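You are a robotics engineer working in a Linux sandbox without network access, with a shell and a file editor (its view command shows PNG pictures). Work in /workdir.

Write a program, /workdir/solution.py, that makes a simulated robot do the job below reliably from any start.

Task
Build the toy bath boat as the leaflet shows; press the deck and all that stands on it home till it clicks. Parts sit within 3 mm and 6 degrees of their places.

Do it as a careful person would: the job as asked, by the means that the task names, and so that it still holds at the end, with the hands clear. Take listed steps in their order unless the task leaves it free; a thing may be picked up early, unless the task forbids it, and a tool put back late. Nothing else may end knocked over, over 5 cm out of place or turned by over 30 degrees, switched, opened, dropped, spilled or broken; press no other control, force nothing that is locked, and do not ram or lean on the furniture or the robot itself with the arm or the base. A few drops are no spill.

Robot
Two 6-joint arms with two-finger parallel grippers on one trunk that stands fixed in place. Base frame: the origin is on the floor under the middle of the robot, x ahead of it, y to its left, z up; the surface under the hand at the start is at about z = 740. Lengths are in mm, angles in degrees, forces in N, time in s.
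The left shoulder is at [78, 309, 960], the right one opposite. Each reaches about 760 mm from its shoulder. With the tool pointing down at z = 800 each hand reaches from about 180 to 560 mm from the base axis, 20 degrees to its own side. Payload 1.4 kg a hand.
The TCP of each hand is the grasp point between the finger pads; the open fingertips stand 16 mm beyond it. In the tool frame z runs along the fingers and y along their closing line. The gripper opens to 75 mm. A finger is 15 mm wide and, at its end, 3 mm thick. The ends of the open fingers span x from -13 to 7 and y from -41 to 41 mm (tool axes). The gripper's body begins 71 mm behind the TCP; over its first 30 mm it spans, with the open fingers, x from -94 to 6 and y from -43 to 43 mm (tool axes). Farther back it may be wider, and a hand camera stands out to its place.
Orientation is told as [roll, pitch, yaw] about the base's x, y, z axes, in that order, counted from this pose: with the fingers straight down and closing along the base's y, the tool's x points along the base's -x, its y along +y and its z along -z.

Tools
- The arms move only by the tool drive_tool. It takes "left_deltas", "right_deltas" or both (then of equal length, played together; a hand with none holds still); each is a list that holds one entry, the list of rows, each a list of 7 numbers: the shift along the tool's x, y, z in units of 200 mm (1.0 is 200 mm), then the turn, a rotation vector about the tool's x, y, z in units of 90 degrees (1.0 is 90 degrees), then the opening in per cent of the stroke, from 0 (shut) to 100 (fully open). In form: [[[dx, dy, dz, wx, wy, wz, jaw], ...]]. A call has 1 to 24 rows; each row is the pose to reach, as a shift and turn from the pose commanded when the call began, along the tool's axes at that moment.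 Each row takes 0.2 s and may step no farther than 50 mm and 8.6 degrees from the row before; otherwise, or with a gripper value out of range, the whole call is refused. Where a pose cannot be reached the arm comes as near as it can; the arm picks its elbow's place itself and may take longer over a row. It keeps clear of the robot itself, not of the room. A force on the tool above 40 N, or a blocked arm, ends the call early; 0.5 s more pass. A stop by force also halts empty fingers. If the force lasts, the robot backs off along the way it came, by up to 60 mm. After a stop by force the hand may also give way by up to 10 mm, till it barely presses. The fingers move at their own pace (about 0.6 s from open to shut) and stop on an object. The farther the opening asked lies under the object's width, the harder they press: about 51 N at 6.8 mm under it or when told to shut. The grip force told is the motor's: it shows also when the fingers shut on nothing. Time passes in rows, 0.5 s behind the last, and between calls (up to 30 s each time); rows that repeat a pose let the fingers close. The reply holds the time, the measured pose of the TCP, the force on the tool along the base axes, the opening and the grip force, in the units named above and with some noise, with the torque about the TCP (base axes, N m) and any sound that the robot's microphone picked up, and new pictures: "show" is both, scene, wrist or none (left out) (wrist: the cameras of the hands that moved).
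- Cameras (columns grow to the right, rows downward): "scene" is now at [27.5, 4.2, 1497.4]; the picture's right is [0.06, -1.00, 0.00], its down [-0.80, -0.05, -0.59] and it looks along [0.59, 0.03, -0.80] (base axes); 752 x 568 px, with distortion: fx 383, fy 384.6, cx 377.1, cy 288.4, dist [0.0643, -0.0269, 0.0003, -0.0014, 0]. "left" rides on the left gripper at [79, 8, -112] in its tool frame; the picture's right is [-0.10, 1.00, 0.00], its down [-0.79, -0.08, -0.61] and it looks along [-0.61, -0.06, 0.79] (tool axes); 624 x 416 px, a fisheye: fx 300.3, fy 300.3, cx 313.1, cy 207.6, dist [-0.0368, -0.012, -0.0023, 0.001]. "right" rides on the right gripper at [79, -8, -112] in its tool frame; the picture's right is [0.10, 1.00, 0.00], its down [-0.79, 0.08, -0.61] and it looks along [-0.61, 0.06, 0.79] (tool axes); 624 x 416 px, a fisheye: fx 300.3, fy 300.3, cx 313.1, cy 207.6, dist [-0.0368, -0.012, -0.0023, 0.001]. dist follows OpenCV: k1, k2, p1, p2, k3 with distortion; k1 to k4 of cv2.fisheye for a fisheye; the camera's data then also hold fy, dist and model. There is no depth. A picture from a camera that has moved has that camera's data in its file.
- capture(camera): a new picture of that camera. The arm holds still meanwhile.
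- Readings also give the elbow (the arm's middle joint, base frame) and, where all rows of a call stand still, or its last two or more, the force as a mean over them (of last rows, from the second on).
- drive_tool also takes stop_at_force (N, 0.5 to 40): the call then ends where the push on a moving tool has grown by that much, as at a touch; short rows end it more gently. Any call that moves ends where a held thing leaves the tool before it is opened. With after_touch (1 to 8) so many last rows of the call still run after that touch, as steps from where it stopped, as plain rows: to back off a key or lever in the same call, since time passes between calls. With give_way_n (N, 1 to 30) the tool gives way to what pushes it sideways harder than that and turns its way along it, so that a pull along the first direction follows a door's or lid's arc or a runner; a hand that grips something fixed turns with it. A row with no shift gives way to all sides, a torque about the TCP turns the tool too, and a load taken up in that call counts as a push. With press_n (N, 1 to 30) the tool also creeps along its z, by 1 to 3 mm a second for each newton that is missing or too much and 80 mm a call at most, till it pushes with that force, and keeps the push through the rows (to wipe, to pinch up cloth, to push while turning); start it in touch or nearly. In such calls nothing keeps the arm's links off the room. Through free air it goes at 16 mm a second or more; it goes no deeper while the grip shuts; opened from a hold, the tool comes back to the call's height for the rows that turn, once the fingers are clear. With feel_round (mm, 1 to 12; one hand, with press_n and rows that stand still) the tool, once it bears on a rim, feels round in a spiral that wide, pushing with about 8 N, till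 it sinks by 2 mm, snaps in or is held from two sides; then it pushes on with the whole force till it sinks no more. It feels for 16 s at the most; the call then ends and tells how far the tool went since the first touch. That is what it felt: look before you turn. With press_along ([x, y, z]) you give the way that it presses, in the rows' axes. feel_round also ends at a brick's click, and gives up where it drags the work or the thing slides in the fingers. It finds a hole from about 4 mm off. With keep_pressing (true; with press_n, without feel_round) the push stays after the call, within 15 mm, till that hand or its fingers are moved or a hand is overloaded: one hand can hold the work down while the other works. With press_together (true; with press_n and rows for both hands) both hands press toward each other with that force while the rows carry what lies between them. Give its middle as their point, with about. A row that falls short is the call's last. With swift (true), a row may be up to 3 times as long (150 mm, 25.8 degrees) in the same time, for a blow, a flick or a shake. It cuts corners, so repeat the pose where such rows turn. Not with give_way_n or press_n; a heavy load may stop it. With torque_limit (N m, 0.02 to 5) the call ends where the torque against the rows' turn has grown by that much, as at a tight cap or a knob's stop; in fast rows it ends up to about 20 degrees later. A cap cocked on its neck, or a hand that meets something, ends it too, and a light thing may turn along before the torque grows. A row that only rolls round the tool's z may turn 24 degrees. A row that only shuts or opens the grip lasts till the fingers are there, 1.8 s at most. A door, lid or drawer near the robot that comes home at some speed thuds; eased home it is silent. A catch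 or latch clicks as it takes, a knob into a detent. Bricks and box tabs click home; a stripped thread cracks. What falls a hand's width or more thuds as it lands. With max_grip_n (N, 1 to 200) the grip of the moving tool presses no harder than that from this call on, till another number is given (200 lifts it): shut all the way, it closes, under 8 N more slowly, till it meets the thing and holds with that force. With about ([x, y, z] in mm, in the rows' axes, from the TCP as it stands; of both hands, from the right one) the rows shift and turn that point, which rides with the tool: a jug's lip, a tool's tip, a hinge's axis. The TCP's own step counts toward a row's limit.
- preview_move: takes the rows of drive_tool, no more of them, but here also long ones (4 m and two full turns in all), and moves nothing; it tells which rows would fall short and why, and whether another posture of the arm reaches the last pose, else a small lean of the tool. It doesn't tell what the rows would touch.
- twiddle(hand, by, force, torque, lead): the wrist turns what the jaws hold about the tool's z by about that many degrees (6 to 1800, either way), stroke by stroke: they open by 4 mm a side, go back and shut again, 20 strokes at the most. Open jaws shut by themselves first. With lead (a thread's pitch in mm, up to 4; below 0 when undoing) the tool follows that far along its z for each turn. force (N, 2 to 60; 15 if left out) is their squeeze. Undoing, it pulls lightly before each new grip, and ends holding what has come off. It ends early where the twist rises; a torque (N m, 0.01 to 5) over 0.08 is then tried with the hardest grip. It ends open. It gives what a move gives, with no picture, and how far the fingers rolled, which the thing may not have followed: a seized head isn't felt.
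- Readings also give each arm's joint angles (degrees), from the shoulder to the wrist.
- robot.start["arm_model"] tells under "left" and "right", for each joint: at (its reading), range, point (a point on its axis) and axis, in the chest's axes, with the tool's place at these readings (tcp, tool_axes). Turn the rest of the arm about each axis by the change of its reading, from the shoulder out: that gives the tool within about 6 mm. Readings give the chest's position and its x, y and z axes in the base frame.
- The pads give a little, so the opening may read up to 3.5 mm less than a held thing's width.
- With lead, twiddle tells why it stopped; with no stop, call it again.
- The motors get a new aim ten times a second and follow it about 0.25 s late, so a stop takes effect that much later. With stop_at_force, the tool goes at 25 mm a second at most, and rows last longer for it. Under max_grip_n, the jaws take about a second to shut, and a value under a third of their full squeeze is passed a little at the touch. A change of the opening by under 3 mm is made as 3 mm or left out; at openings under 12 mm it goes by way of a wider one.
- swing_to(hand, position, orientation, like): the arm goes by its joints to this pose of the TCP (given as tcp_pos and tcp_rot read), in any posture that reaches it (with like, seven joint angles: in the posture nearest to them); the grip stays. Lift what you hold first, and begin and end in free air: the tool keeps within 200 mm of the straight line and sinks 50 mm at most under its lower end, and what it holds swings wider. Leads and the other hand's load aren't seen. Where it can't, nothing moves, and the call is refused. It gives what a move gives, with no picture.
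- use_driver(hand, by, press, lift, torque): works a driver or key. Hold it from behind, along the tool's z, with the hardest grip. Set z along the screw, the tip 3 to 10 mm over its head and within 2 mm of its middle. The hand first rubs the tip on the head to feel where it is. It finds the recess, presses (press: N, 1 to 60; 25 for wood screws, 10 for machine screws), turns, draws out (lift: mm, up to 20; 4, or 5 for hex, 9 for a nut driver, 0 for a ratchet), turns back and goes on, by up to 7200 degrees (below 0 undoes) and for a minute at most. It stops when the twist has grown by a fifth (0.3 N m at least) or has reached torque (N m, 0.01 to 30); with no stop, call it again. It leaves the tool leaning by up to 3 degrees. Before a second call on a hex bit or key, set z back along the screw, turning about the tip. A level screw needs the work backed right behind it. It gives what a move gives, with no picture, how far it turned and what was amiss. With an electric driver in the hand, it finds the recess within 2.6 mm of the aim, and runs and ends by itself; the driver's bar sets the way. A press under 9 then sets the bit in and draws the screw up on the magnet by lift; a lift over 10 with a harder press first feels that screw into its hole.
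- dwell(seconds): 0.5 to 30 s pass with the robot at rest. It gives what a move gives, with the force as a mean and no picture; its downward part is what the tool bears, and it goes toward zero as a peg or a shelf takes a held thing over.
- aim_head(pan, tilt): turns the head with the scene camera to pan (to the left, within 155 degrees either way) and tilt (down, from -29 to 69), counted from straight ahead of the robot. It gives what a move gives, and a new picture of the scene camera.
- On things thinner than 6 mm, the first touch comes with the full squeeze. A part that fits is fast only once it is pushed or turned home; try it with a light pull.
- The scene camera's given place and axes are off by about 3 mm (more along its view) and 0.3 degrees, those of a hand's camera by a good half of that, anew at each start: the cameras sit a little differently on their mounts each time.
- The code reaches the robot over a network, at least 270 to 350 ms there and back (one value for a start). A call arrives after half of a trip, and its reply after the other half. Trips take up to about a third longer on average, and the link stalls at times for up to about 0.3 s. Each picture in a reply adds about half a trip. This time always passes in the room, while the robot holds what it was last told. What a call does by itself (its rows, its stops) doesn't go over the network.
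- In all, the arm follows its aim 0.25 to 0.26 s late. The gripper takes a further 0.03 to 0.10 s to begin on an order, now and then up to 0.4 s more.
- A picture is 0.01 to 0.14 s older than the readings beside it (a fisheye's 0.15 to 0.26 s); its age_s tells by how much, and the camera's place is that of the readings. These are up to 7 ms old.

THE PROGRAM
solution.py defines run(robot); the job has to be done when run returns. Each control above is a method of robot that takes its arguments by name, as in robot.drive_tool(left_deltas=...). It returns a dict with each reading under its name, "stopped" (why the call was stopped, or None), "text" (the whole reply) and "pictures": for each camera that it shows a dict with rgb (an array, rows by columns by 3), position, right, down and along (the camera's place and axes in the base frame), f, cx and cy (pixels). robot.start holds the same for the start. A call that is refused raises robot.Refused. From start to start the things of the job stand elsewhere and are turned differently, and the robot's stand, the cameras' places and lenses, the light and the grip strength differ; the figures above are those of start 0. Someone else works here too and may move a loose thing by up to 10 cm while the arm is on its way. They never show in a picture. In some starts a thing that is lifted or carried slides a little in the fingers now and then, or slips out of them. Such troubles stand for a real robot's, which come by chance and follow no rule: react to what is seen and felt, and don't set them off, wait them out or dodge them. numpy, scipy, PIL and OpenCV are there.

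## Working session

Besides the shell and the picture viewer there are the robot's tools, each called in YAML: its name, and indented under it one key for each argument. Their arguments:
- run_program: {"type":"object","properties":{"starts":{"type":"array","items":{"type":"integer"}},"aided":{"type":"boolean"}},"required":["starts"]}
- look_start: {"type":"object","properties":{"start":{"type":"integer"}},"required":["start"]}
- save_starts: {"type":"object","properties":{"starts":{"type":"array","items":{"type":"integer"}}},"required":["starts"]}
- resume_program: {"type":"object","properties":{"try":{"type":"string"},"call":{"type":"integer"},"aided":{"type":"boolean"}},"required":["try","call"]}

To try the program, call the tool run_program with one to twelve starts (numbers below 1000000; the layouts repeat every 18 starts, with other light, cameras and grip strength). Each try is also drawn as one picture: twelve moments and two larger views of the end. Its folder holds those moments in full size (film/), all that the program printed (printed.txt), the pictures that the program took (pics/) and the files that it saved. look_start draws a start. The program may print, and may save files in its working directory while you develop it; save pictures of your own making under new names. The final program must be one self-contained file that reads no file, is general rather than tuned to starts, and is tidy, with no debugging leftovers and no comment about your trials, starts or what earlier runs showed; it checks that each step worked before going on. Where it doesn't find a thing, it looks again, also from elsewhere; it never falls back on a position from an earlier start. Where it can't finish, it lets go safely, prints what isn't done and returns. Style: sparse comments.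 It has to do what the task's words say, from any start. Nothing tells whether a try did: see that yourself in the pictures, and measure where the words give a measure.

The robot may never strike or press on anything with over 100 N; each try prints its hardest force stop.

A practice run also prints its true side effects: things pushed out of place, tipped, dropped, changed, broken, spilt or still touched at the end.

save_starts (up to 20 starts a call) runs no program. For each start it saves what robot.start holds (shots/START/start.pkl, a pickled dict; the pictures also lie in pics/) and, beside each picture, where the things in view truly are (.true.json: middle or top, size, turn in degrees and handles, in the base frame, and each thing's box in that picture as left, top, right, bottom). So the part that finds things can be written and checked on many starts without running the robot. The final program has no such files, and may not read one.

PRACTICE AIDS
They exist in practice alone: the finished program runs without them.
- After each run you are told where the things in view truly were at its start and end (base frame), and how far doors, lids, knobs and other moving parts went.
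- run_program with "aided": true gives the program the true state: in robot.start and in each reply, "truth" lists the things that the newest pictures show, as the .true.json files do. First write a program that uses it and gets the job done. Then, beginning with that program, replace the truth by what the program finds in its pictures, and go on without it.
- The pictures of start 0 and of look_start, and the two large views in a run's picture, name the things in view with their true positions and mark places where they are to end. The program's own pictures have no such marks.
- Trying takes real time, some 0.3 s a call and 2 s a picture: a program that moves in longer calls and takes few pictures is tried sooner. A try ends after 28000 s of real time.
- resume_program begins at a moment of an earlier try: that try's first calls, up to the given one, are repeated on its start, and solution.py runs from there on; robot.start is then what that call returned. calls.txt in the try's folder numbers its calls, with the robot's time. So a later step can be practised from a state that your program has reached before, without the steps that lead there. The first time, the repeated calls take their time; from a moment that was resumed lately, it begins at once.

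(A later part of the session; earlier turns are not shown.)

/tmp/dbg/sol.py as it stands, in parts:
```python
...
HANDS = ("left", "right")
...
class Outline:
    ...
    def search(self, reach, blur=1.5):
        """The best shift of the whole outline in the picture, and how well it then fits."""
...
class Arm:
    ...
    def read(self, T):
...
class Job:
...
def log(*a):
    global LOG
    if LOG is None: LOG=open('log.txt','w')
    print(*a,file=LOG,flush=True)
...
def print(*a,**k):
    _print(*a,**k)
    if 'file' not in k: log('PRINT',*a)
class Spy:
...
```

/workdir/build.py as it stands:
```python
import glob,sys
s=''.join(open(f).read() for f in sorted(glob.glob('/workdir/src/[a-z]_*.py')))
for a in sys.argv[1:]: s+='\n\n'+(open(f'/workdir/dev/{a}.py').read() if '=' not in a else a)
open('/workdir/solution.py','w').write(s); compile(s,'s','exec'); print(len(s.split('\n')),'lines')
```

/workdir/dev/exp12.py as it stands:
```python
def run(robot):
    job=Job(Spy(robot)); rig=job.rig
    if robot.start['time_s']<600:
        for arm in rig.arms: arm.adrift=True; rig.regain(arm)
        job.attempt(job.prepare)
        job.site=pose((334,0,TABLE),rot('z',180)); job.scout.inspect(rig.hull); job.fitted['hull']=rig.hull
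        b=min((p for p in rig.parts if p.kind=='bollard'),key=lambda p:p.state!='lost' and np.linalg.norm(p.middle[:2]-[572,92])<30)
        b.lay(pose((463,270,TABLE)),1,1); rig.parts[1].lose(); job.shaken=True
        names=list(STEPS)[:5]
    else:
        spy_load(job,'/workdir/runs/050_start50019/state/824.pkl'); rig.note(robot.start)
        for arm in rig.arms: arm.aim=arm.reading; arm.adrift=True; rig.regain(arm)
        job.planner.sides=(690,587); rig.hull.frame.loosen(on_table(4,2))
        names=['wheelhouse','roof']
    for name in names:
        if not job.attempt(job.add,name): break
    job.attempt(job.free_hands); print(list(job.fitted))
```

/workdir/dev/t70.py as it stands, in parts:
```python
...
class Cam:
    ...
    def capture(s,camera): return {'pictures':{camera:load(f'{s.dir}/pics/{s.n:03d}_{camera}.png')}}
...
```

resume_program:
  try: "049_start50005"
  call: 103
  aided: true

```text
start 50005: the program crashed; ended at 197 s after 0 calls; force stops 0; side effects: none; picture: runs/051_start50005/film.png
truly, at the start (base frame, mm): red boat hull middle [486.0, -91.0, 760.0], turned 161.0 degrees; steel ballast block middle [687.0, 366.0, 749.0], turned 53.0 degrees; green paddle axle middle [660.0, 251.0, 765.0], turned 125.0 degrees; orange life ring middle [469.0, 201.0, 744.0], turned -143.0 degrees; orange life ring middle [629.0, -4.0, 744.0], turned 171.0 degrees; beige boat deck middle [716.0, 26.0, 757.0], turned 103.0 degrees; black bollard middle [461.0, 269.0, 748.0], turned 23.0 degrees; black bollard middle [570.0, 92.0, 748.0], turned -86.0 degrees; white cabin middle [699.0, -150.0, 758.0], turned 160.0 degrees; blue wheelhouse middle [416.0, -308.0, 753.0], turned -113.0 degrees; red roof middle [485.0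, -331.0, 749.0], turned -110.0 degrees; green beacon middle [429.0, -391.0, 749.0], turned 4.0 degrees; white mast middle [634.0, -293.0, 795.0], turned -71.0 degrees; blue pennant middle [367.0, -397.0, 744.0], turned 69.0 degrees; yellow smokestack middle [547.0, 37.0, 749.0], turned -41.0 degrees; yellow smokestack middle [552.0, -356.0, 749.0], turned 71.0 degrees
truly, at the end (base frame, mm): red boat hull middle [333.0, -1.0, 760.0], turned -180.0 degrees; steel ballast block middle [463.0, 287.0, 751.0], turned -40.0 degrees; green paddle axle middle [660.0, 251.0, 765.0], turned 125.0 degrees; orange life ring middle [469.0, 201.0, 744.0], turned -143.0 degrees; orange life ring middle [629.0, -4.0, 744.0], turned 171.0 degrees; beige boat deck middle [716.0, 26.0, 757.0], turned 103.0 degrees; black bollard middle [299.0, 48.0, 747.0], turned 117.0 degrees; black bollard middle [570.0, 92.0, 748.0], turned -86.0 degrees; white cabin middle [699.0, -150.0, 758.0], turned 160.0 degrees; blue wheelhouse middle [416.0, -308.0, 753.0], turned -113.0 degrees; red roof middle [485.0, -331.0, 749.0], turned -110.0 degrees; green beacon middle [429.0, -391.0, 749.0], turned 4.0 degrees; white mast middle [634.0, -293.0, 795.0], turned -71.0 degrees; blue pennant middle [367.0, -397.0, 744.0], turned 69.0 degrees; yellow smokestack middle [547.0, 37.0, 749.0], turned -41.0 degrees; yellow smokestack middle [552.0, -356.0, 749.0], turned 71.0 degrees
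Traceback (most recent call last):
  File "solution.py", line 2286, in run
    job=Job(Spy(robot)); rig=job.rig
  File "solution.py", line 1839, in __init__
    self.rig = Rig(robot)
               ~~~^^^^^^^
  File "solution.py", line 1230, in __init__
    arm.mount.base = inv(arm.aim) @ camera_pose(robot.start["pictures"][arm.name])
                                                ~~~~~~~~~~~~~~~~~~~~~~~^^^^^^^^^^
KeyError: 'left'
```

```bash
cd /workdir; python - <<'E'
s=open('dev/exp12.py').read()
s=s.replace("    job=Job(Spy(robot)); rig=job.rig\n","    spy=Spy(robot); spy.start=dict(robot.start,pictures={c:robot.capture(camera=c)['pictures'][c] for c in HANDS})\n    job=Job(spy); rig=job.rig\n")
open('dev/exp12.py','w').write(s)
E
python build.py spy exp12
```

```text
2303 lines
```

resume_program:
  try: "049_start50005"
  call: 103
  aided: true

```text
start 50005: the program ran to its end; ended at 963 s after 317 calls; force stops 0; side effects: boat ballast on the floor; picture: runs/052_start50005/film.png
truly, at the start (base frame, mm): red boat hull middle [486.0, -91.0, 760.0], turned 161.0 degrees; steel ballast block middle [687.0, 366.0, 749.0], turned 53.0 degrees; green paddle axle middle [660.0, 251.0, 765.0], turned 125.0 degrees; orange life ring middle [469.0, 201.0, 744.0], turned -143.0 degrees; orange life ring middle [629.0, -4.0, 744.0], turned 171.0 degrees; beige boat deck middle [716.0, 26.0, 757.0], turned 103.0 degrees; black bollard middle [461.0, 269.0, 748.0], turned 23.0 degrees; black bollard middle [570.0, 92.0, 748.0], turned -86.0 degrees; white cabin middle [699.0, -150.0, 758.0], turned 160.0 degrees; blue wheelhouse middle [416.0, -308.0, 753.0], turned -113.0 degrees; red roof middle [485.0, -331.0, 749.0], turned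 -110.0 degrees; green beacon middle [429.0, -391.0, 749.0], turned 4.0 degrees; white mast middle [634.0, -293.0, 795.0], turned -71.0 degrees; blue pennant middle [367.0, -397.0, 744.0], turned 69.0 degrees; yellow smokestack middle [547.0, 37.0, 749.0], turned -41.0 degrees; yellow smokestack middle [552.0, -356.0, 749.0], turned 71.0 degrees
truly, at the end (base frame, mm): red boat hull middle [333.0, -1.0, 760.0], turned -180.0 degrees; steel ballast block middle [-23.0, 271.0, 9.0], turned 11.0 degrees; green paddle axle middle [660.0, 251.0, 765.0], turned 125.0 degrees; orange life ring middle [469.0, 201.0, 744.0], turned -143.0 degrees; orange life ring middle [629.0, -4.0, 744.0], turned 171.0 degrees; beige boat deck middle [716.0, 26.0, 757.0], turned 103.0 degrees; black bollard middle [299.0, 48.0, 747.0], turned 117.0 degrees; black bollard middle [570.0, 92.0, 748.0], turned -86.0 degrees; white cabin middle [699.0, -150.0, 758.0], turned 160.0 degrees; blue wheelhouse middle [416.0, -308.0, 753.0], turned -113.0 degrees; red roof middle [485.0, -331.0, 749.0], turned -110.0 degrees; green beacon middle [429.0, -391.0, 749.0], turned 4.0 degrees; white mast middle [634.0, -293.0, 795.0], turned -71.0 degrees; blue pennant middle [367.0, -397.0, 744.0], turned 69.0 degrees; yellow smokestack middle [547.0, 37.0, 749.0], turned -41.0 degrees; yellow smokestack middle [552.0, -356.0, 749.0], turned 71.0 degrees
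Setback: the ballast does not go home
Setback: the ballast is not where it was
Setback: the ballast is not where it was
Setback: the bollard is not where it seemed
Setback: the ballast is not where it seemed
Setback: the ballast is not where it seemed
Setback: the ballast is not where it seemed
Setback: the bollard is not where it seemed
Setback: the bollard is not where it was
Setback: the ballast is not where it was
['hull']
```

resume_program:
  try: "049_start50019"
  call: 857
  aided: true

```text
start 50019: the program ran to its end; ended at 2472 s after 435 calls; force stops 0; side effects: none; picture: runs/053_start50019/film.png
truly, at the start (base frame, mm): red boat hull middle [469.0, 125.0, 760.0], turned 93.0 degrees; steel ballast block middle [716.0, 209.0, 749.0], turned 105.0 degrees; green paddle axle middle [680.0, 477.0, 765.0], turned 81.0 degrees; orange life ring middle [571.0, 238.0, 744.0], turned 25.0 degrees; orange life ring middle [284.0, 322.0, 744.0], turned -19.0 degrees; beige boat deck middle [612.0, 17.0, 757.0], turned 98.0 degrees; black bollard middle [547.0, 368.0, 748.0], turned 135.0 degrees; black bollard middle [542.0, 288.0, 748.0], turned -159.0 degrees; white cabin middle [526.0, -333.0, 758.0], turned -129.0 degrees; blue wheelhouse middle [697.0, -19.0, 753.0], turned 40.0 degrees; red roof middle [767.0, -114.0, 749.0], turned 68.0 degrees; green beacon middle [404.0, -25.0, 749.0], turned 35.0 degrees; white mast middle [593.0, -160.0, 795.0], turned -93.0 degrees; blue pennant middle [333.0, -236.0, 744.0], turned -65.0 degrees; yellow smokestack middle [671.0, -256.0, 749.0], turned -77.0 degrees; yellow smokestack middle [347.0, 31.0, 749.0], turned -167.0 degrees
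truly, at the end (base frame, mm): red boat hull middle [329.0, -1.0, 760.0], turned -178.0 degrees; green paddle axle middle [344.0, 0.0, 769.0], turned 2.0 degrees; orange life ring middle [409.0, 1.0, 800.0], turned -22.0 degrees; beige boat deck middle [329.0, -1.0, 790.0], turned -178.0 degrees; black bollard middle [287.0, 13.0, 794.0], turned 26.0 degrees; black bollard middle [288.0, -19.0, 794.0], turned 106.0 degrees; white cabin middle [347.0, -1.0, 804.0], turned -178.0 degrees; blue wheelhouse middle [323.0, -1.0, 830.0], turned -179.0 degrees; red roof middle [323.0, -1.0, 850.0], turned -179.0 degrees; green beacon middle [429.0, -159.0, 749.0], turned -106.0 degrees; white mast middle [429.0, -364.0, 785.0], turned 178.0 degrees; blue pennant middle [333.0, -236.0, 744.0], turned -65.0 degrees; yellow smokestack middle [351.0, -1.0, 834.0], turned 146.0 degrees; yellow smokestack middle [375.0, 0.0, 834.0], turned -178.0 degrees
Setback: the wheelhouse does not come to stand within reach
['hull', 'ballast', 'axle', 'deck', 'port bollard', 'starboard bollard', 'lower ring', 'upper ring', 'cabin', 'aft stack', 'fore stack', 'wheelhouse', 'roof']
```

```bash
cd /workdir; grep -v "settle\|  found .* \(hull\|deck\|cabin\|axle\|ring\|stack\|roof\|mast\|board\|pennant\|beacon\|wheelh\)" runs/052_start50005/log.txt | cut -c1-230 | head -90
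```

```text
  look 8 scene  
  found 8 bollard [572.7  92.8 748. ] up [0. 0. 1.] support 1.0  true-est [-2.7 -0.8 -0. ] tilt 0 yaw -86.0/2
  found 8 bollard [299.6  47.5 748. ] up [-0. -0.  1.] support 0.87  true-est [-0.6  0.5 -1. ] tilt 85 yaw 117.0/-6
  found 8 ballast [458.1 283.2 749. ] up [-0.  0.  1.] support 0.6  true-est [4.9 3.8 2. ] tilt 90 yaw -40.0/139
  look 9 hand ball=0.4 
  look 11 hand hull=0.8 ball=0.3 boll=0.2 
  look 12 hand  
  look 15 hand hull=0.9 
INSPECT hull call 15 [333.   -0.7 760. ]
  look 17 hand ball=0.3 boll=0.2 
STEP ballast call 20 t 250.5
  look 21 scene hull=0.8 boll=0.4 
  found 21 bollard [299.5  48.4 747. ] up [1.  0.1 0.1] support 1.0  true-est [-0.5 -0.4 -0. ] tilt 85 yaw 117.0/-24
  found 21 ballast [457.2 284.9 749. ] up [0. 0. 1.] support 0.51  true-est [5.8 2.1 2. ] tilt 90 yaw -40.0/139
INSPECT ballast call 21 [457.2 284.9 749. ]
  look 23 hand hull=0.7 
  rivals ballast ['0.07/1.30/0', '0.07/1.00/169', '0.05/5.94/46']
  look 25 hand hull=0.8 
  rivals ballast ['0.46/1.00/0', '0.34/1.10/90', '0.46/1.00/180', '0.34/1.10/90', '0.43/1.09/180', '0.34/1.08/90']
  found 25 ballast [470.4 292.3 749. ] up [-0.  0.  1.] support 0.36  true-est [-7.4 -5.3  2. ] tilt 90 yaw -40.0/140
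PICK ballast call 25 t=270.0 left at[470.4 292.3 749. ] z-axis[ 0. -0. -1.] q[  5.  51.  82.  47.  90. -35.] hold(0, 0, 13.5) pad(0.4, 0.0, 10.5) open 34.0 -> [305.8  -0.6 743.6] up[-0. -0.  1.] q[46. 45. 92. 43. 90. 46.]
  look 27 hand hull=0.7 axle=0.2 
  look 30 hand hull=0.7 
  look 37 hand hull=0.8 ball*=0.4  held [-0.1  0.  -0.  -0.   0.3 -0. ] sd[0.5 0.3 0.5 0.5 0.5 0.6] true-est [-4.4 -1.7  2. ] tilt 90 yaw -40.0/140
  width 17.3
FIT ballast
  look 41 hand hull=0.7 ball*=0.4 mast=0.5  held [-0.1 -0.  -0.1  0.   0.4 -0.1] sd[0.4 0.3 0.5 0.4 0.4 0.6] true-est [-4.8 -0.3  2.5] tilt 90 yaw 0.0/-180
  look 47 hand hull=0.8 ball*=0.4 mast=0.4  held [-0.2 -0.  -0.1  0.   0.4 -0.1] sd[0.4 0.3 0.5 0.4 0.4 0.6] true-est [-4.2 -0.2  2.5] tilt 90 yaw 0.0/-180
  lower 57 left 6.3 F[-0.3  0.7  4.7] lead[  0.2  -1.6 -10.2] at[-0.3  0.7  4.9  0.1 -0.  -0.1]
  press 58 4 F[-0.6  0.8  3.7] lead[-1.6  3.9 -9.2] at[-0.4 -0.2  5.   0.  -0.1 -0.1]
  press 59 8 F[ 1.6 -0.7  7.3] lead[ -3.3   9.1 -17.5] at[-0.7 -0.5  4.5 -0.1 -0.  -0.1]
  press 60 1.0 F[-0.9  0.7  0.4] lead[-0.2  1.5 -3.2] at[-0.4 -0.1  5.4  0.  -0.1  0. ]
  look 63 hand hull=0.8 ball*=0.4 mast=0.4  held [-0.2 -0.  -0.1  0.   0.4 -0.2] sd[0.4 0.3 0.5 0.4 0.4 0.6] true-est [-4.4 -0.   2.2] tilt 90 yaw 0.0/-180
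  look 67 hand hull=0.7 ball*=0.4 mast=0.4  held [-0.2 -0.  -0.2  0.   0.4 -0.2] sd[0.4 0.3 0.5 0.4 0.4 0.5] true-est [-4.5 -0.2  2.1] tilt 90 yaw 0.0/-180
  lower 75 left 6.1 F[ 0.9 -1.3  5.8] lead[-1.7  1.1 -9.4] at[-0.8 -0.1  4.7  0.1 -0.1  0.1]
  press 76 4 F[ 1.2 -2.   3.6] lead[-1.2  4.7 -9.3] at[-0.6 -0.1  4.9  0.  -0.1 -0. ]
  press 77 8 F[ 1.4 -0.4  8.2] lead[ -3.4   8.7 -17.5] at[-1.  -0.6  4.4 -0.1 -0.1 -0.1]
  press 78 1.0 F[-1.3  0.8  0. ] lead[-0.3  1.1 -3.1] at[-1.  -0.6  5.2  0.  -0.2 -0.2]
  look 81 hand hull=0.8 ball*=0.4 mast=0.4  held [-0.2 -0.1 -0.2  0.   0.4 -0.2] sd[0.4 0.3 0.5 0.4 0.4 0.5] true-est [-4.3 -0.7  2.1] tilt 89 yaw 0.0/-180
  look 84 hand hull=0.7 ball*=0.4 mast=0.4  held [-0.3 -0.1 -0.2  0.   0.3 -0.2] sd[0.4 0.3 0.5 0.4 0.4 0.5] true-est [-4.  -0.2  2.1] tilt 90 yaw 0.0/-180
  lower 96 left 6.3 F[ 2.3 -0.4  4.9] lead[-2.4  2.7 -9.1] at[-0.6  1.7  4.8  0.2  0.2  0. ]
  press 97 4 F[ 4.5 -4.7  3. ] lead[-1.8  4.5 -9.1] at[-1.   1.6  4.8  0.2  0.3  0. ]
  press 98 8 F[ 2.5 -3.   7.4] lead[ -3.4   9.1 -17.6] at[-1.3  1.2  4.3  0.   0.1  0.1]
  press 99 1.0 F[ 2.4 -1.8 -1.5] lead[ 0.3  1.5 -3.1] at[-0.5  1.6  5.2  0.2 -0.1  0.1]
  look 102 hand hull=0.7 ball*=0.4 mast=0.4  held [-0.2 -0.1 -0.2  0.   0.4 -0.2] sd[0.4 0.3 0.5 0.4 0.3 0.5] true-est [-4.3 -0.6  2.2] tilt 89 yaw 0.0/-179
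  look 106 hand hull=0.7 ball*=0.4 mast=0.5  held [-0.2 -0.1 -0.2  0.1  0.4 -0.2] sd[0.4 0.3 0.5 0.4 0.3 0.5] true-est [-4.3 -1.   2.4] tilt 90 yaw 0.0/-179
  lower 126 left 6.3 F[-1.3  1.2  4.9] lead[ -0.1   0.2 -10.2] at[-1.1  0.3  4.8  0.3  0.1  0. ]
  press 127 4 F[ 1.  -1.2  4. ] lead[-1.2  4.6 -9.2] at[-0.8  0.3  4.9  0.2  0.1 -0.1]
  press 128 8 F[-0.7  0.1  7.1] lead[ -3.3   9.1 -17.5] at[-1.  -0.   4.4  0.  -0.  -0.1]
  press 129 1.0 F[-1.5  1.7  0.7] lead[ 0.1  1.6 -3.1] at[-0.6  0.5  5.2  0.1 -0.1 -0.1]
  look 132 hand hull=0.8 ball*=0.4 mast=0.4  held [-0.3 -0.1 -0.2  0.1  0.3 -0.2] sd[0.4 0.3 0.5 0.4 0.3 0.5] true-est [-4.2  0.   2.2] tilt 89 yaw 0.0/-180
  look 135 hand hull=0.7 ball*=0.4 mast=0.5  held [-0.3 -0.1 -0.2  0.1  0.3 -0.2] sd[0.4 0.3 0.5 0.4 0.3 0.5] true-est [-4.3 -0.6  2.6] tilt 89 yaw 0.0/-180
  lower 143 left 6.1 F[0.9 1.9 5.2] lead[-1.4  1.4 -9.4] at[ 0.8  0.5  4.7 -0.1 -0.1 -0.1]
  press 144 4 F[-2.2  1.9  2.4] lead[-1.9  3.7 -9.1] at[ 0.2 -0.3  4.7 -0.3 -0.2 -0. ]
  press 145 8 F[-0.8  0.8  7.6] lead[ -3.1   8.4 -17.5] at[-0.3 -0.8  4.2 -0.5 -0.2 -0. ]
  press 146 1.0 F[-0.8  1.4  2. ] lead[ 0.3  1.6 -3. ] at[ 0.4 -0.1  4.9 -0.4 -0.3 -0.1]
  look 149 hand hull=0.7 ball*=0.4 mast=0.4  held [-0.3 -0.1 -0.2  0.1  0.3 -0.2] sd[0.4 0.3 0.5 0.4 0.3 0.4] true-est [-3.5 -0.4  1.7] tilt 89 yaw 0.0/-180
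  look 152 hand hull=0.7 ball*=0.4 mast=0.5  held [-0.3 -0.1 -0.2  0.1  0.4 -0.2] sd[0.4 0.3 0.5 0.4 0.3 0.4] true-est [-4.3 -0.7  1.8] tilt 89 yaw 0.0/-180
  lower 168 left 5.8 F[-1.7  2.2  4. ] lead[ -0.6   2.5 -10.5] at[-1.9  0.4  4.4  0.1 -0.2 -0. ]
  press 169 4 F[-1.9  3.4  4.3] lead[-0.5  4.9 -9.4] at[-1.   0.8  4.7  0.  -0.3 -0.2]
  press 170 8 F[-0.3  0.6  7.7] lead[ -3.5   8.5 -17.6] at[-1.7  0.1  4.2 -0.1 -0.2 -0.2]
  press 171 1.0 F[-3.4  3.3  0.3] lead[ 0.1  1.5 -2.9] at[-1.3  0.6  4.8  0.  -0.3 -0.2]
PRINT Setback: the ballast does not go home
STEP ballast call 175 t 453.0
  look 176 scene hull=0.9 
  found 176 ballast [196.5  54.  751. ] up [0. 1. 0.] support 0.4  true-est [  6.5 462.  216. ] tilt 90 yaw 57.0/92
INSPECT ballast call 176 [196.5  54.  751. ]
   !! call 177 None ['heard: thud, thud, thud, thud']
  look 179 hand hull=0.7 boll=0.4 
  found 179 ballast [196.8  67.6 749. ] up [-0. -0.  1.] support 0.49  true-est [-219.8  203.4 -740. ] tilt 180 yaw 11.0/93
PICK ballast call 179 t=475.0 right at[196.8  67.6 749. ] z-axis[-0.5 -0.  -0.9] q[55. 66. 65. 69. 67. 47.] hold(0, 0, 11) pad(3.2, 0.0, 12.0) open 52.0 -> [ 310. -160.  740.] up[0. 0. 1.] q[  5.  40. 119.  35.  63.  62.]
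  look 184 hand hull=1.0 ball=0.2 
PRINT Setback: the ballast is not where it was
STEP ballast call 187 t 504.6
  look 188 scene hull=0.9 ball=0.5 
INSPECT ballast call 188 [197.   67.3 749. ]
  look 191 hand hull=0.7 boll=0.3 
  found 191 ballast [196.2  88.4 749. ] up [-0. -0.  1.] support 0.45 
PICK ballast call 191 t=513.9 right at[196.2  88.4 749. ] z-axis[-0.5 -0.  -0.9] q[56. 71. 55. 74. 67. 48.] hold(0, 0, 11) pad(3.2, 0.0, 12.0) open 52.0 -> [ 310. -160.  740.] up[0. 0. 1.] q[  5.  40. 119.  35.  63.  62.]
  look 196 hand hull=0.9 ball=0.2 
PRINT Setback: the ballast is not where it was
STEP ballast call 199 t 543.8
  look 200 scene hull=0.9 
INSPECT ballast call 200 [196.2  88.4 749. ]
  look 203 hand hull=0.6 boll=0.5 
  found 203 ballast [193.   96.3 760. ] up [1. 0. 0.] support 0.51 
INSPECT bollard call 203 [300.2  48.5 747.2]
  look 205 hand hull=0.8 
  rivals bollard ['0.26/1.00/0', '0.22/2.70/169']
  look 207 hand hull=0.4 ball=0.0 mast=0.2 
```

```bash
cd /workdir; grep -E "MOVED|DRAG|PRINT|PICK|!!" runs/053_start50019/log.txt | grep -v "heard" | cut -c1-200
```

```text
MOVED wheelhouse call 6 to [769. -50. 753.] from [697. -19. 753.]
DRAG False wheelhouse call 10 right at[773.3 -46.9 753. ] tool[762.7 -50.8 809.5] z-axis[ 0.8  0.5 -0.3] q[ 21.  84.  45. -20.  80. -93.] stroke[-17.  -6.   0.]
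MOVED wheelhouse call 34 to [760. -51. 753.] from [769. -50. 753.]
DRAG False wheelhouse call 37 right at[765.8 -48.4 753. ] tool[759.  -50.9 809.7] z-axis[ 0.8  0.5 -0.3] q[ 21.  82.  48. -22.  80. -93.] stroke[-17.  -6.   0.]
MOVED wheelhouse call 55 to [750. -52. 753.] from [760. -51. 753.]
DRAG False wheelhouse call 57 right at[756.3 -50.4 753. ] tool[760.7 -49.9 809. ] z-axis[ 0.8  0.5 -0.2] q[ 21.  85.  48. -31.  79. -92.] stroke[-16.9  -6.1   0. ]
DRAG False wheelhouse call 76 right at[748.4 -52.8 753. ] tool[760.4 -48.6 808.2] z-axis[ 0.8  0.5 -0.3] q[ 21.  83.  46. -21.  80. -93.] stroke[-25.4  -9.1   0. ]
MOVED wheelhouse call 91 to [724. -63. 753.] from [743. -55. 753.]
DRAG False wheelhouse call 93 right at[729.4 -61.2 753. ] tool[750.3 -53.3 806.5] z-axis[ 0.9  0.3 -0.4] q[ 24.  82.  44. -12.  94. -88.] stroke[-33.9 -12.1   0. ]
MOVED wheelhouse call 110 to [698. -77. 753.] from [724. -63. 753.]
DRAG False wheelhouse call 112 right at[703.  -75.2 753. ] tool[729.6 -65.4 804.7] z-axis[ 0.8  0.3 -0.5] q[ 24.  75.  52.  -4.  94. -88.] stroke[-34.  -11.9   0. ]
MOVED wheelhouse call 130 to [672. -92. 753.] from [698. -77. 753.]
PICK wheelhouse call 133 t=1861.4 right at[676.5 -90.4 753.1] z-axis[ 0.5  0.5 -0.6] q[ 14.  73.  51.  10.  67. -21.] hold(0, 0, 19) pad(0.0, 0.0, 5.5) open 48.0 -> [470. 144. 753.] up[ 1.  0. -0.] q[
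PICK wheelhouse call 166 t=1927.1 left at[472.2 161.6 753.1] z-axis[ 0.  -0.6 -0.8] q[ 0. 52. 95. 33. 55. 90.] hold(0, 0, 19) pad(-3.5, 0.0, 11.5) open 48.0 -> [470.  159.9 740. ] up[0. 0. 1.] q[  2. 
PRINT Setback: the wheelhouse does not come to stand within reach
PICK wheelhouse call 198 t=1990.6 left at[471.8 158.5 756. ] z-axis[-0. -0. -1.] q[ 24.  52.  79.  49.  90. -65.] hold(0, 0, 19) pad(0.0, 0.0, 5.5) open 48.0 -> [325.3  -0.9 814.9] up[-0.  0.  1.] q[4
PICK mast call 268 t=2118.0 right at[ 595.9 -160.3  795.3] z-axis[ 0.5  0.1 -0.9] q[14. 53. 70. 26. 89. -2.] hold(0, 0, 46) pad(0.0, 0.0, 5.5) open 21.4 -> [ 430. -360.  740.] up[0. 0. 1.] q[ -2.  30.
DRAG False roof call 299 right at[ 773.  -110.3  749.6] tool[ 776.9 -108.2  801.7] z-axis[ 1.   0.  -0.2] q[ 14.  86.  48. -32. 101.  92.] stroke[-17.4  -4.6   0. ]
MOVED roof call 316 to [ 755. -118.  749.] from [ 767. -114.  749.]
DRAG False roof call 318 right at[ 761.3 -116.7  749.5] tool[ 774.1 -113.   801.2] z-axis[ 0.9  0.2 -0.2] q[ 19.  87.  45. -30.  94. -89.] stroke[-34.8  -9.1   0. ]
MOVED roof call 338 to [ 731. -126.  749.] from [ 755. -118.  749.]
DRAG False roof call 341 right at[ 742.2 -125.6  749.5] tool[ 763.8 -119.7  797.7] z-axis[ 0.9  0.2 -0.4] q[ 19.  81.  48. -15.  94. -88.] stroke[-34.9  -8.9   0. ]
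MOVED roof call 357 to [ 705. -134.  749.] from [ 731. -126.  749.]
PICK roof call 359 t=2341.5 right at[ 712.7 -132.7  749.5] z-axis[ 0.8  0.2 -0.6] q[15. 70. 60. -5. 93.  2.] hold(0, 0, 16) pad(3.2, 0.0, 12.0) open 17.6 -> [470. 160. 740.] up[0. 0. 1.] q[ 53.  59.  
PICK roof call 391 t=2397.9 left at[469.9 162.3 749.5] z-axis[ 0. -0. -1.] q[ 24.  53.  80.  47.  90. -64.] hold(0, 0, 6.6) pad(0.4, 0.0, 10.5) open 56.0 -> [324.9   0.2 841.3] up[0. 0. 1.] q[44. 39. 
PRINT ['hull', 'ballast', 'axle', 'deck', 'port bollard', 'starboard bollard', 'lower ring', 'upper ring', 'cabin', 'aft stack', 'fore stack', 'wheelhouse', 'roof']
```

```bash
cd /workdir; python - <<'E'
import cv2,numpy as np,glob,re,collections
R='runs/052_start50005/ov/'
ims=[cv2.imread(R+f'{n:04d}.jpg') for n in (23,25,27,179)]
cv2.imwrite('/tmp/a.png',cv2.resize(np.vstack([np.hstack(ims[:2]),np.hstack(ims[2:])]),None,fx=.75,fy=.75,interpolation=cv2.INTER_AREA))
D=collections.defaultdict(list)
for f in glob.glob('runs/0[1-5]*/log.txt'):
    if '/012_' in f: continue
    k=None
    for l in open(f):
        if l.startswith('PICK'): k=(l.split()[1],re.search(r'hold(\(.*?\))',l).group(1),round(float(re.search(r'open ([\d.]+)',l).group(1))))
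        elif l.startswith('  width') and k: D[k].append(float(l.split()[1])); k=None
for k in sorted(D): print(k,len(D[k]),np.percentile(D[k],[0,5,50,95,100]).round(1))
E
```

```text
('axle', '(0, -38, 12)', 26) 1 [13.1 13.1 13.1 13.1 13.1]
('axle', '(0, -8, 0)', 11) 1 [5. 5. 5. 5. 5.]
('axle', '(0, -8, 0)', 17) 73 [4.4 4.5 4.8 5.2 5.8]
('axle', '(0, 0, 0)', 17) 3 [4.8 4.8 4.8 5.  5. ]
('axle', '(0, 8, 0)', 17) 7 [4.5 4.6 4.9 5.  5. ]
('ballast', '(0, 0, 11)', 52) 6 [39.5 39.5 39.6 39.7 39.7]
('ballast', '(0, 0, 13.5)', 34) 97 [17.3 21.2 21.4 21.6 21.6]
('beacon', '(0, 0, 7)', 27) 51 [13.6 13.7 13.9 14.1 14.1]
('beacon', '(0, 0, 8.3)', 27) 13 [13.6 13.7 13.9 14.1 14.1]
('bollard', '(0, 0, 13)', 22) 1 [13.7 13.7 13.7 13.7 13.7]
('bollard', '(0, 0, 13)', 27) 201 [13.2 13.3 13.7 13.9 14.1]
('cabin', '(-4.1, 0, 33.5)', 22) 2 [8.5 8.5 8.7 8.9 8.9]
('cabin', '(0, 0, 22)', 52) 96 [38.9 38.9 39.1 39.3 39.7]
('cabin', '(24.2, 0, 33.5)', 28) 2 [14.7 14.7 14.8 15.  15. ]
('deck', '(-10, 0, 10)', 65) 1 [57. 57. 57. 57. 57.]
('deck', '(-10, 0, 10)', 70) 20 [56.9 56.9 57.  57.1 57.1]
('deck', '(-12, 0, 18.8)', 40) 77 [26.8 26.8 27.  27.1 27.2]
('deck', '(-17.1, 0, 18.4)', 75) 11 [64.7 64.7 64.9 65.1 65.1]
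('deck', '(-79.5, 0, 28)', 23) 3 [10.1 10.1 10.3 10.4 10.4]
('hull', '(-100.8, 0, 33)', 9) 1 [2.5 2.5 2.5 2.5 2.5]
('hull', '(-100.8, 0, 33)', 15) 4 [2.2 2.2 2.2 2.2 2.2]
('hull', '(-80, 0, 30)', 70) 5 [57.1 57.1 57.2 57.4 57.5]
('hull', '(0, 0, 30)', 70) 62 [57.1 57.2 57.4 57.5 57.6]
('mast', '(0, 0, 46)', 21) 83 [7.4 7.5 7.9 8.1 8.2]
('pennant', '(0, 0, 10.5)', 33) 28 [20.  20.  20.2 20.5 20.5]
('pennant', '(0, 0, 14)', 18) 49 [12.  12.2 12.4 12.6 12.6]
('pennant', '(0, 0, 14)', 24) 49 [11.8 11.8 11.9 12.1 12.1]
('ring', '(0, 0, 6.6)', 44) 125 [29.8 30.  30.4 31.  31.7]
('roof', '(0, 0, 16)', 18) 5 [4.3 4.3 4.6 4.8 4.8]
('roof', '(0, 0, 6.6)', 42) 14 [29.  29.  29.2 29.2 29.3]
('roof', '(0, 0, 6.6)', 56) 60 [42.9 43.2 43.3 43.5 43.5]
('stack', '(0, 0, 24)', 24) 7 [17.  17.  17.1 17.2 17.2]
('stack', '(0, 0, 24)', 25) 2 [16.9 16.9 17.  17.1 17.1]
('stack', '(0, 0, 24)', 30) 81 [16.3 16.6 17.  17.2 17.2]
('stack', '(0, 0, 35)', 25) 1 [16.7 16.7 16.7 16.7 16.7]
('stack', '(0, 0, 35)', 30) 185 [16.3 16.4 16.8 17.1 17.2]
('stack', '(0, 0, 6)', 24) 5 [17.  17.  17.2 17.3 17.3]
('wheelhouse', '(0, 0, 16)', 39) 1 [31.1 31.1 31.1 31.1 31.1]
('wheelhouse', '(0, 0, 16)', 44) 5 [31.  31.  31.  31.1 31.1]
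('wheelhouse', '(0, 0, 19)', 42) 2 [35.5 35.5 35.6 35.7 35.7]
('wheelhouse', '(0, 0, 19)', 48) 168 [34.9 35.  35.2 35.3 35.4]
```

View /tmp/a.png

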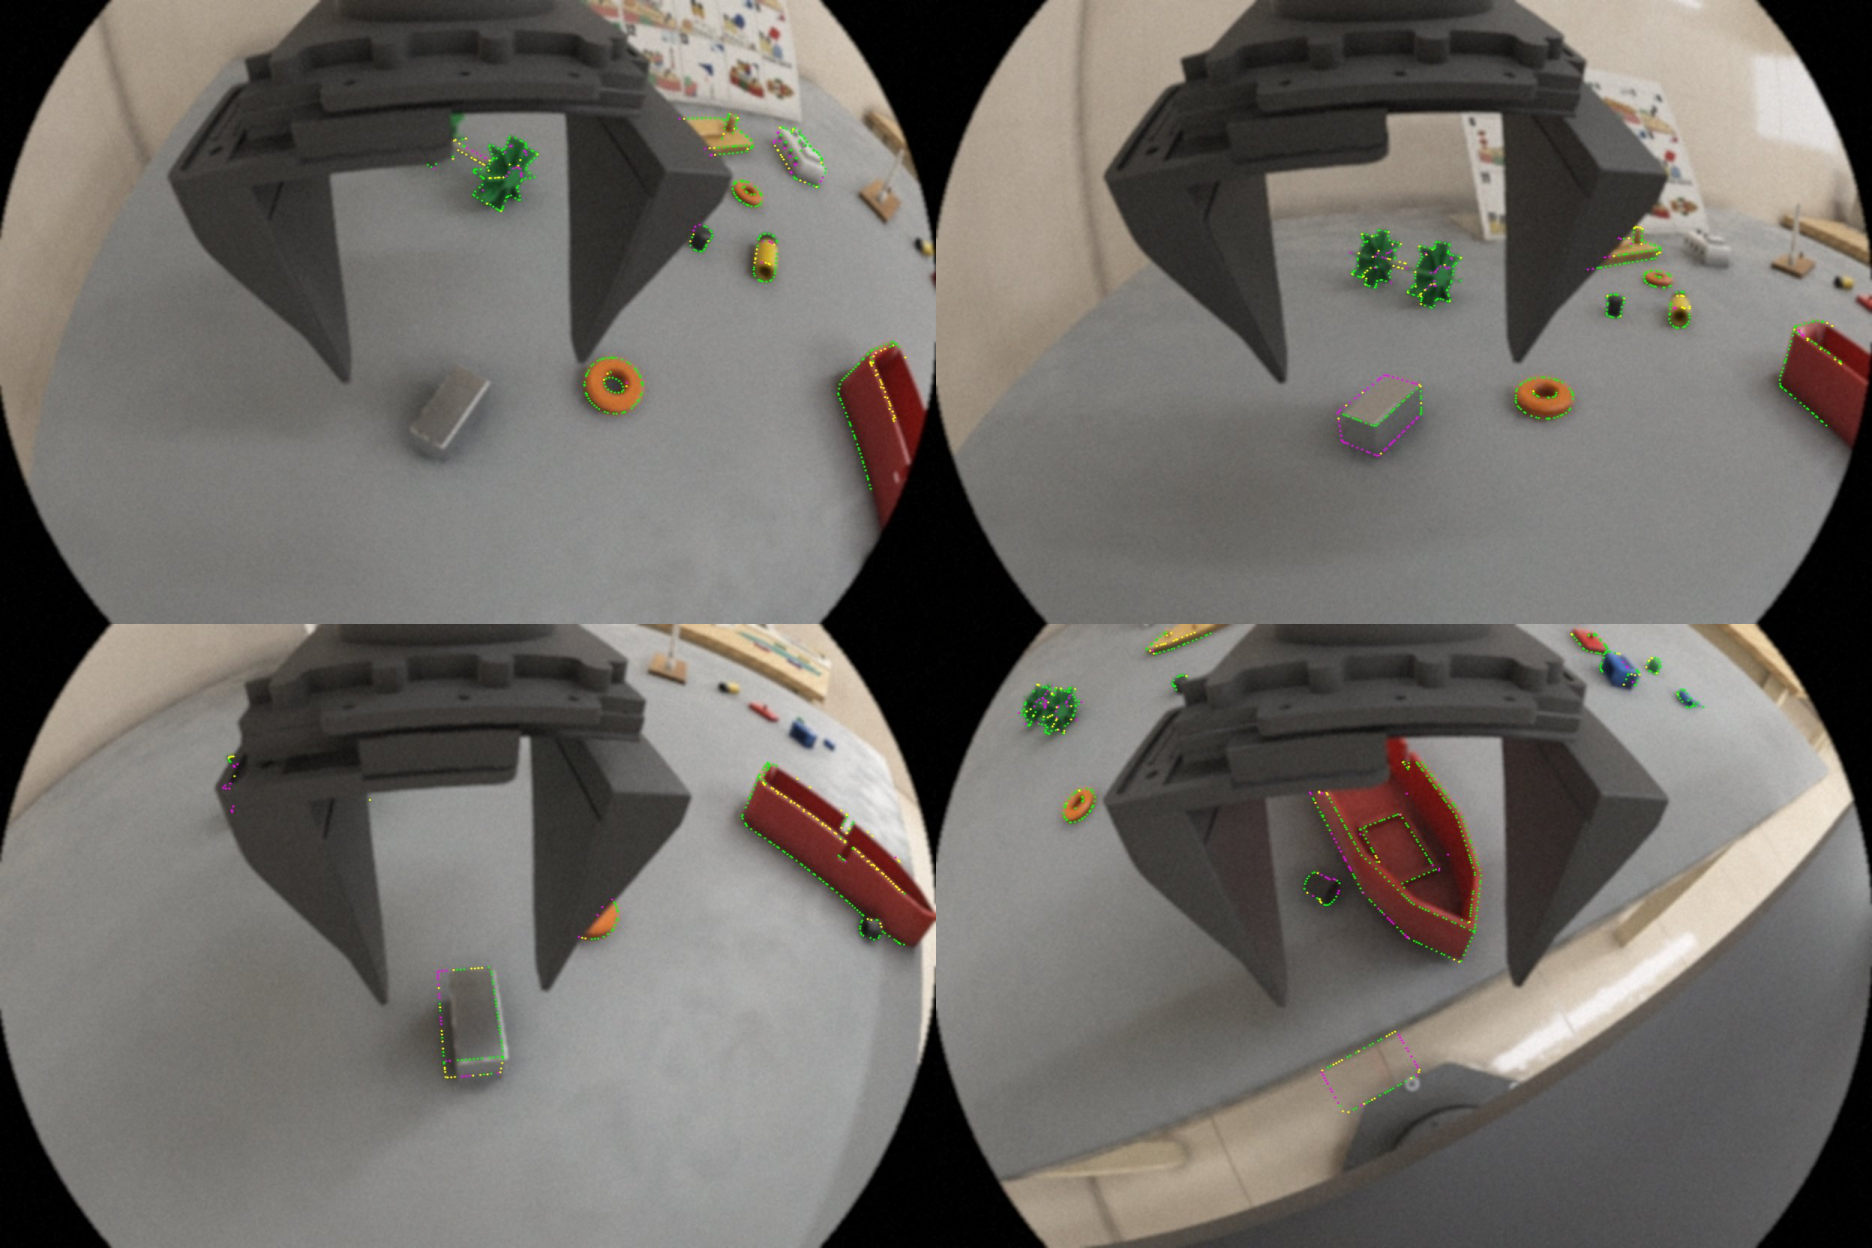

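```bash
cd /workdir; python build.py >/dev/null; ls runs/052_start50005/pics | sed 's/.png//' | grep -v json | sort -n | tr '\n' ' '; grep -v "settle" runs/052_start50005/log.txt | cut -c1-200 | sed -n '/INSPECT bollard call 203/,$p' | grep -v "found .* \(hull\|deck\|cabin\|axle\|ring\|stack\|roof\|mast\|board\|pennant\|beacon\|wheelh\)" | grep -i "boll" | head -40
```

```text
132_scene 133_left 134_right 137_left 138_right 139_scene 142_scene 143_left 146_left 147_right 151_right 153_right 158_scene 161_left 163_left 165_left 168_left 176_left 180_left 187_left 204_left 208_left 223_left 226_left 246_left 250_left 277_left 280_left 295_left 298_left 324_scene 327_left 333_right 337_scene 340_left 346_right 350_scene 353_left 355_left 357_left 361_scene 364_left 370_right 374_scene 376_right 378_right 381_scene 383_left 385_left 387_left 392_right 394_right 396_right 398_right 403_left 405_left 407_left 409_left 411_left 416_right 418_right 420_right 422_right 427_left 429_left 431_left 433_left 436_scene 439_left 441_left 443_left 445_left 450_scene 453_left 455_left 457_left 459_left 463_scene 466_left 468_left INSPECT bollard call 203 [300.2  48.5 747.2]
  rivals bollard ['0.26/1.00/0', '0.22/2.70/169']
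  rivals bollard ['0.20/1.00/0', '0.19/1.84/169']
PRINT Setback: the bollard is not where it seemed
  found 211 bollard [300.4  48.3 747. ] up [1.  0.1 0.1] support 1.0  true-est [-1.4 -0.3 -0. ] tilt 85 yaw 117.0/-24
  look 214 hand hull=0.8 axle=0.0 boll=0.3 
  look 286 hand hull=0.7 boll=0.5 
INSPECT bollard call 286 [300.6  48.9 747.1]
  rivals bollard ['0.25/1.00/0', '0.21/4.09/168']
  look 290 hand hull=0.7 ball=0.0 boll=0.0 mast=0.4 
PRINT Setback: the bollard is not where it seemed
  found 294 bollard [300.3  48.6 747. ] up [1.  0.1 0.1] support 1.0  true-est [-1.3 -0.6 -0. ] tilt 85 yaw 117.0/-25
INSPECT bollard call 297 [301.   48.6 747. ]
  rivals bollard ['0.29/1.00/0', '0.23/3.00/168']
  found 301 bollard [300.1  55.2 747. ] up [1.  0.1 0.1] support 0.36  true-est [-1.1 -7.2 -0. ] tilt 85 yaw 117.0/-28
PICK bollard call 301 t=920.1 left at[300.1  55.2 747. ] z-axis[-0. -0. -1.] q[ 39.  36. 111.  33.  89.  65.] hold(0, 0, 13) pad(0.4, 0.0, 10.5) open 22.0 -> [352.  247.7 746.2] up[1.  0.1 0.1] q[  4.
  look 303 hand hull=0.8 ball=0.2 boll=0.1 
PRINT Setback: the bollard is not where it was
  look 310 hand hull=0.7 boll=0.1 
```

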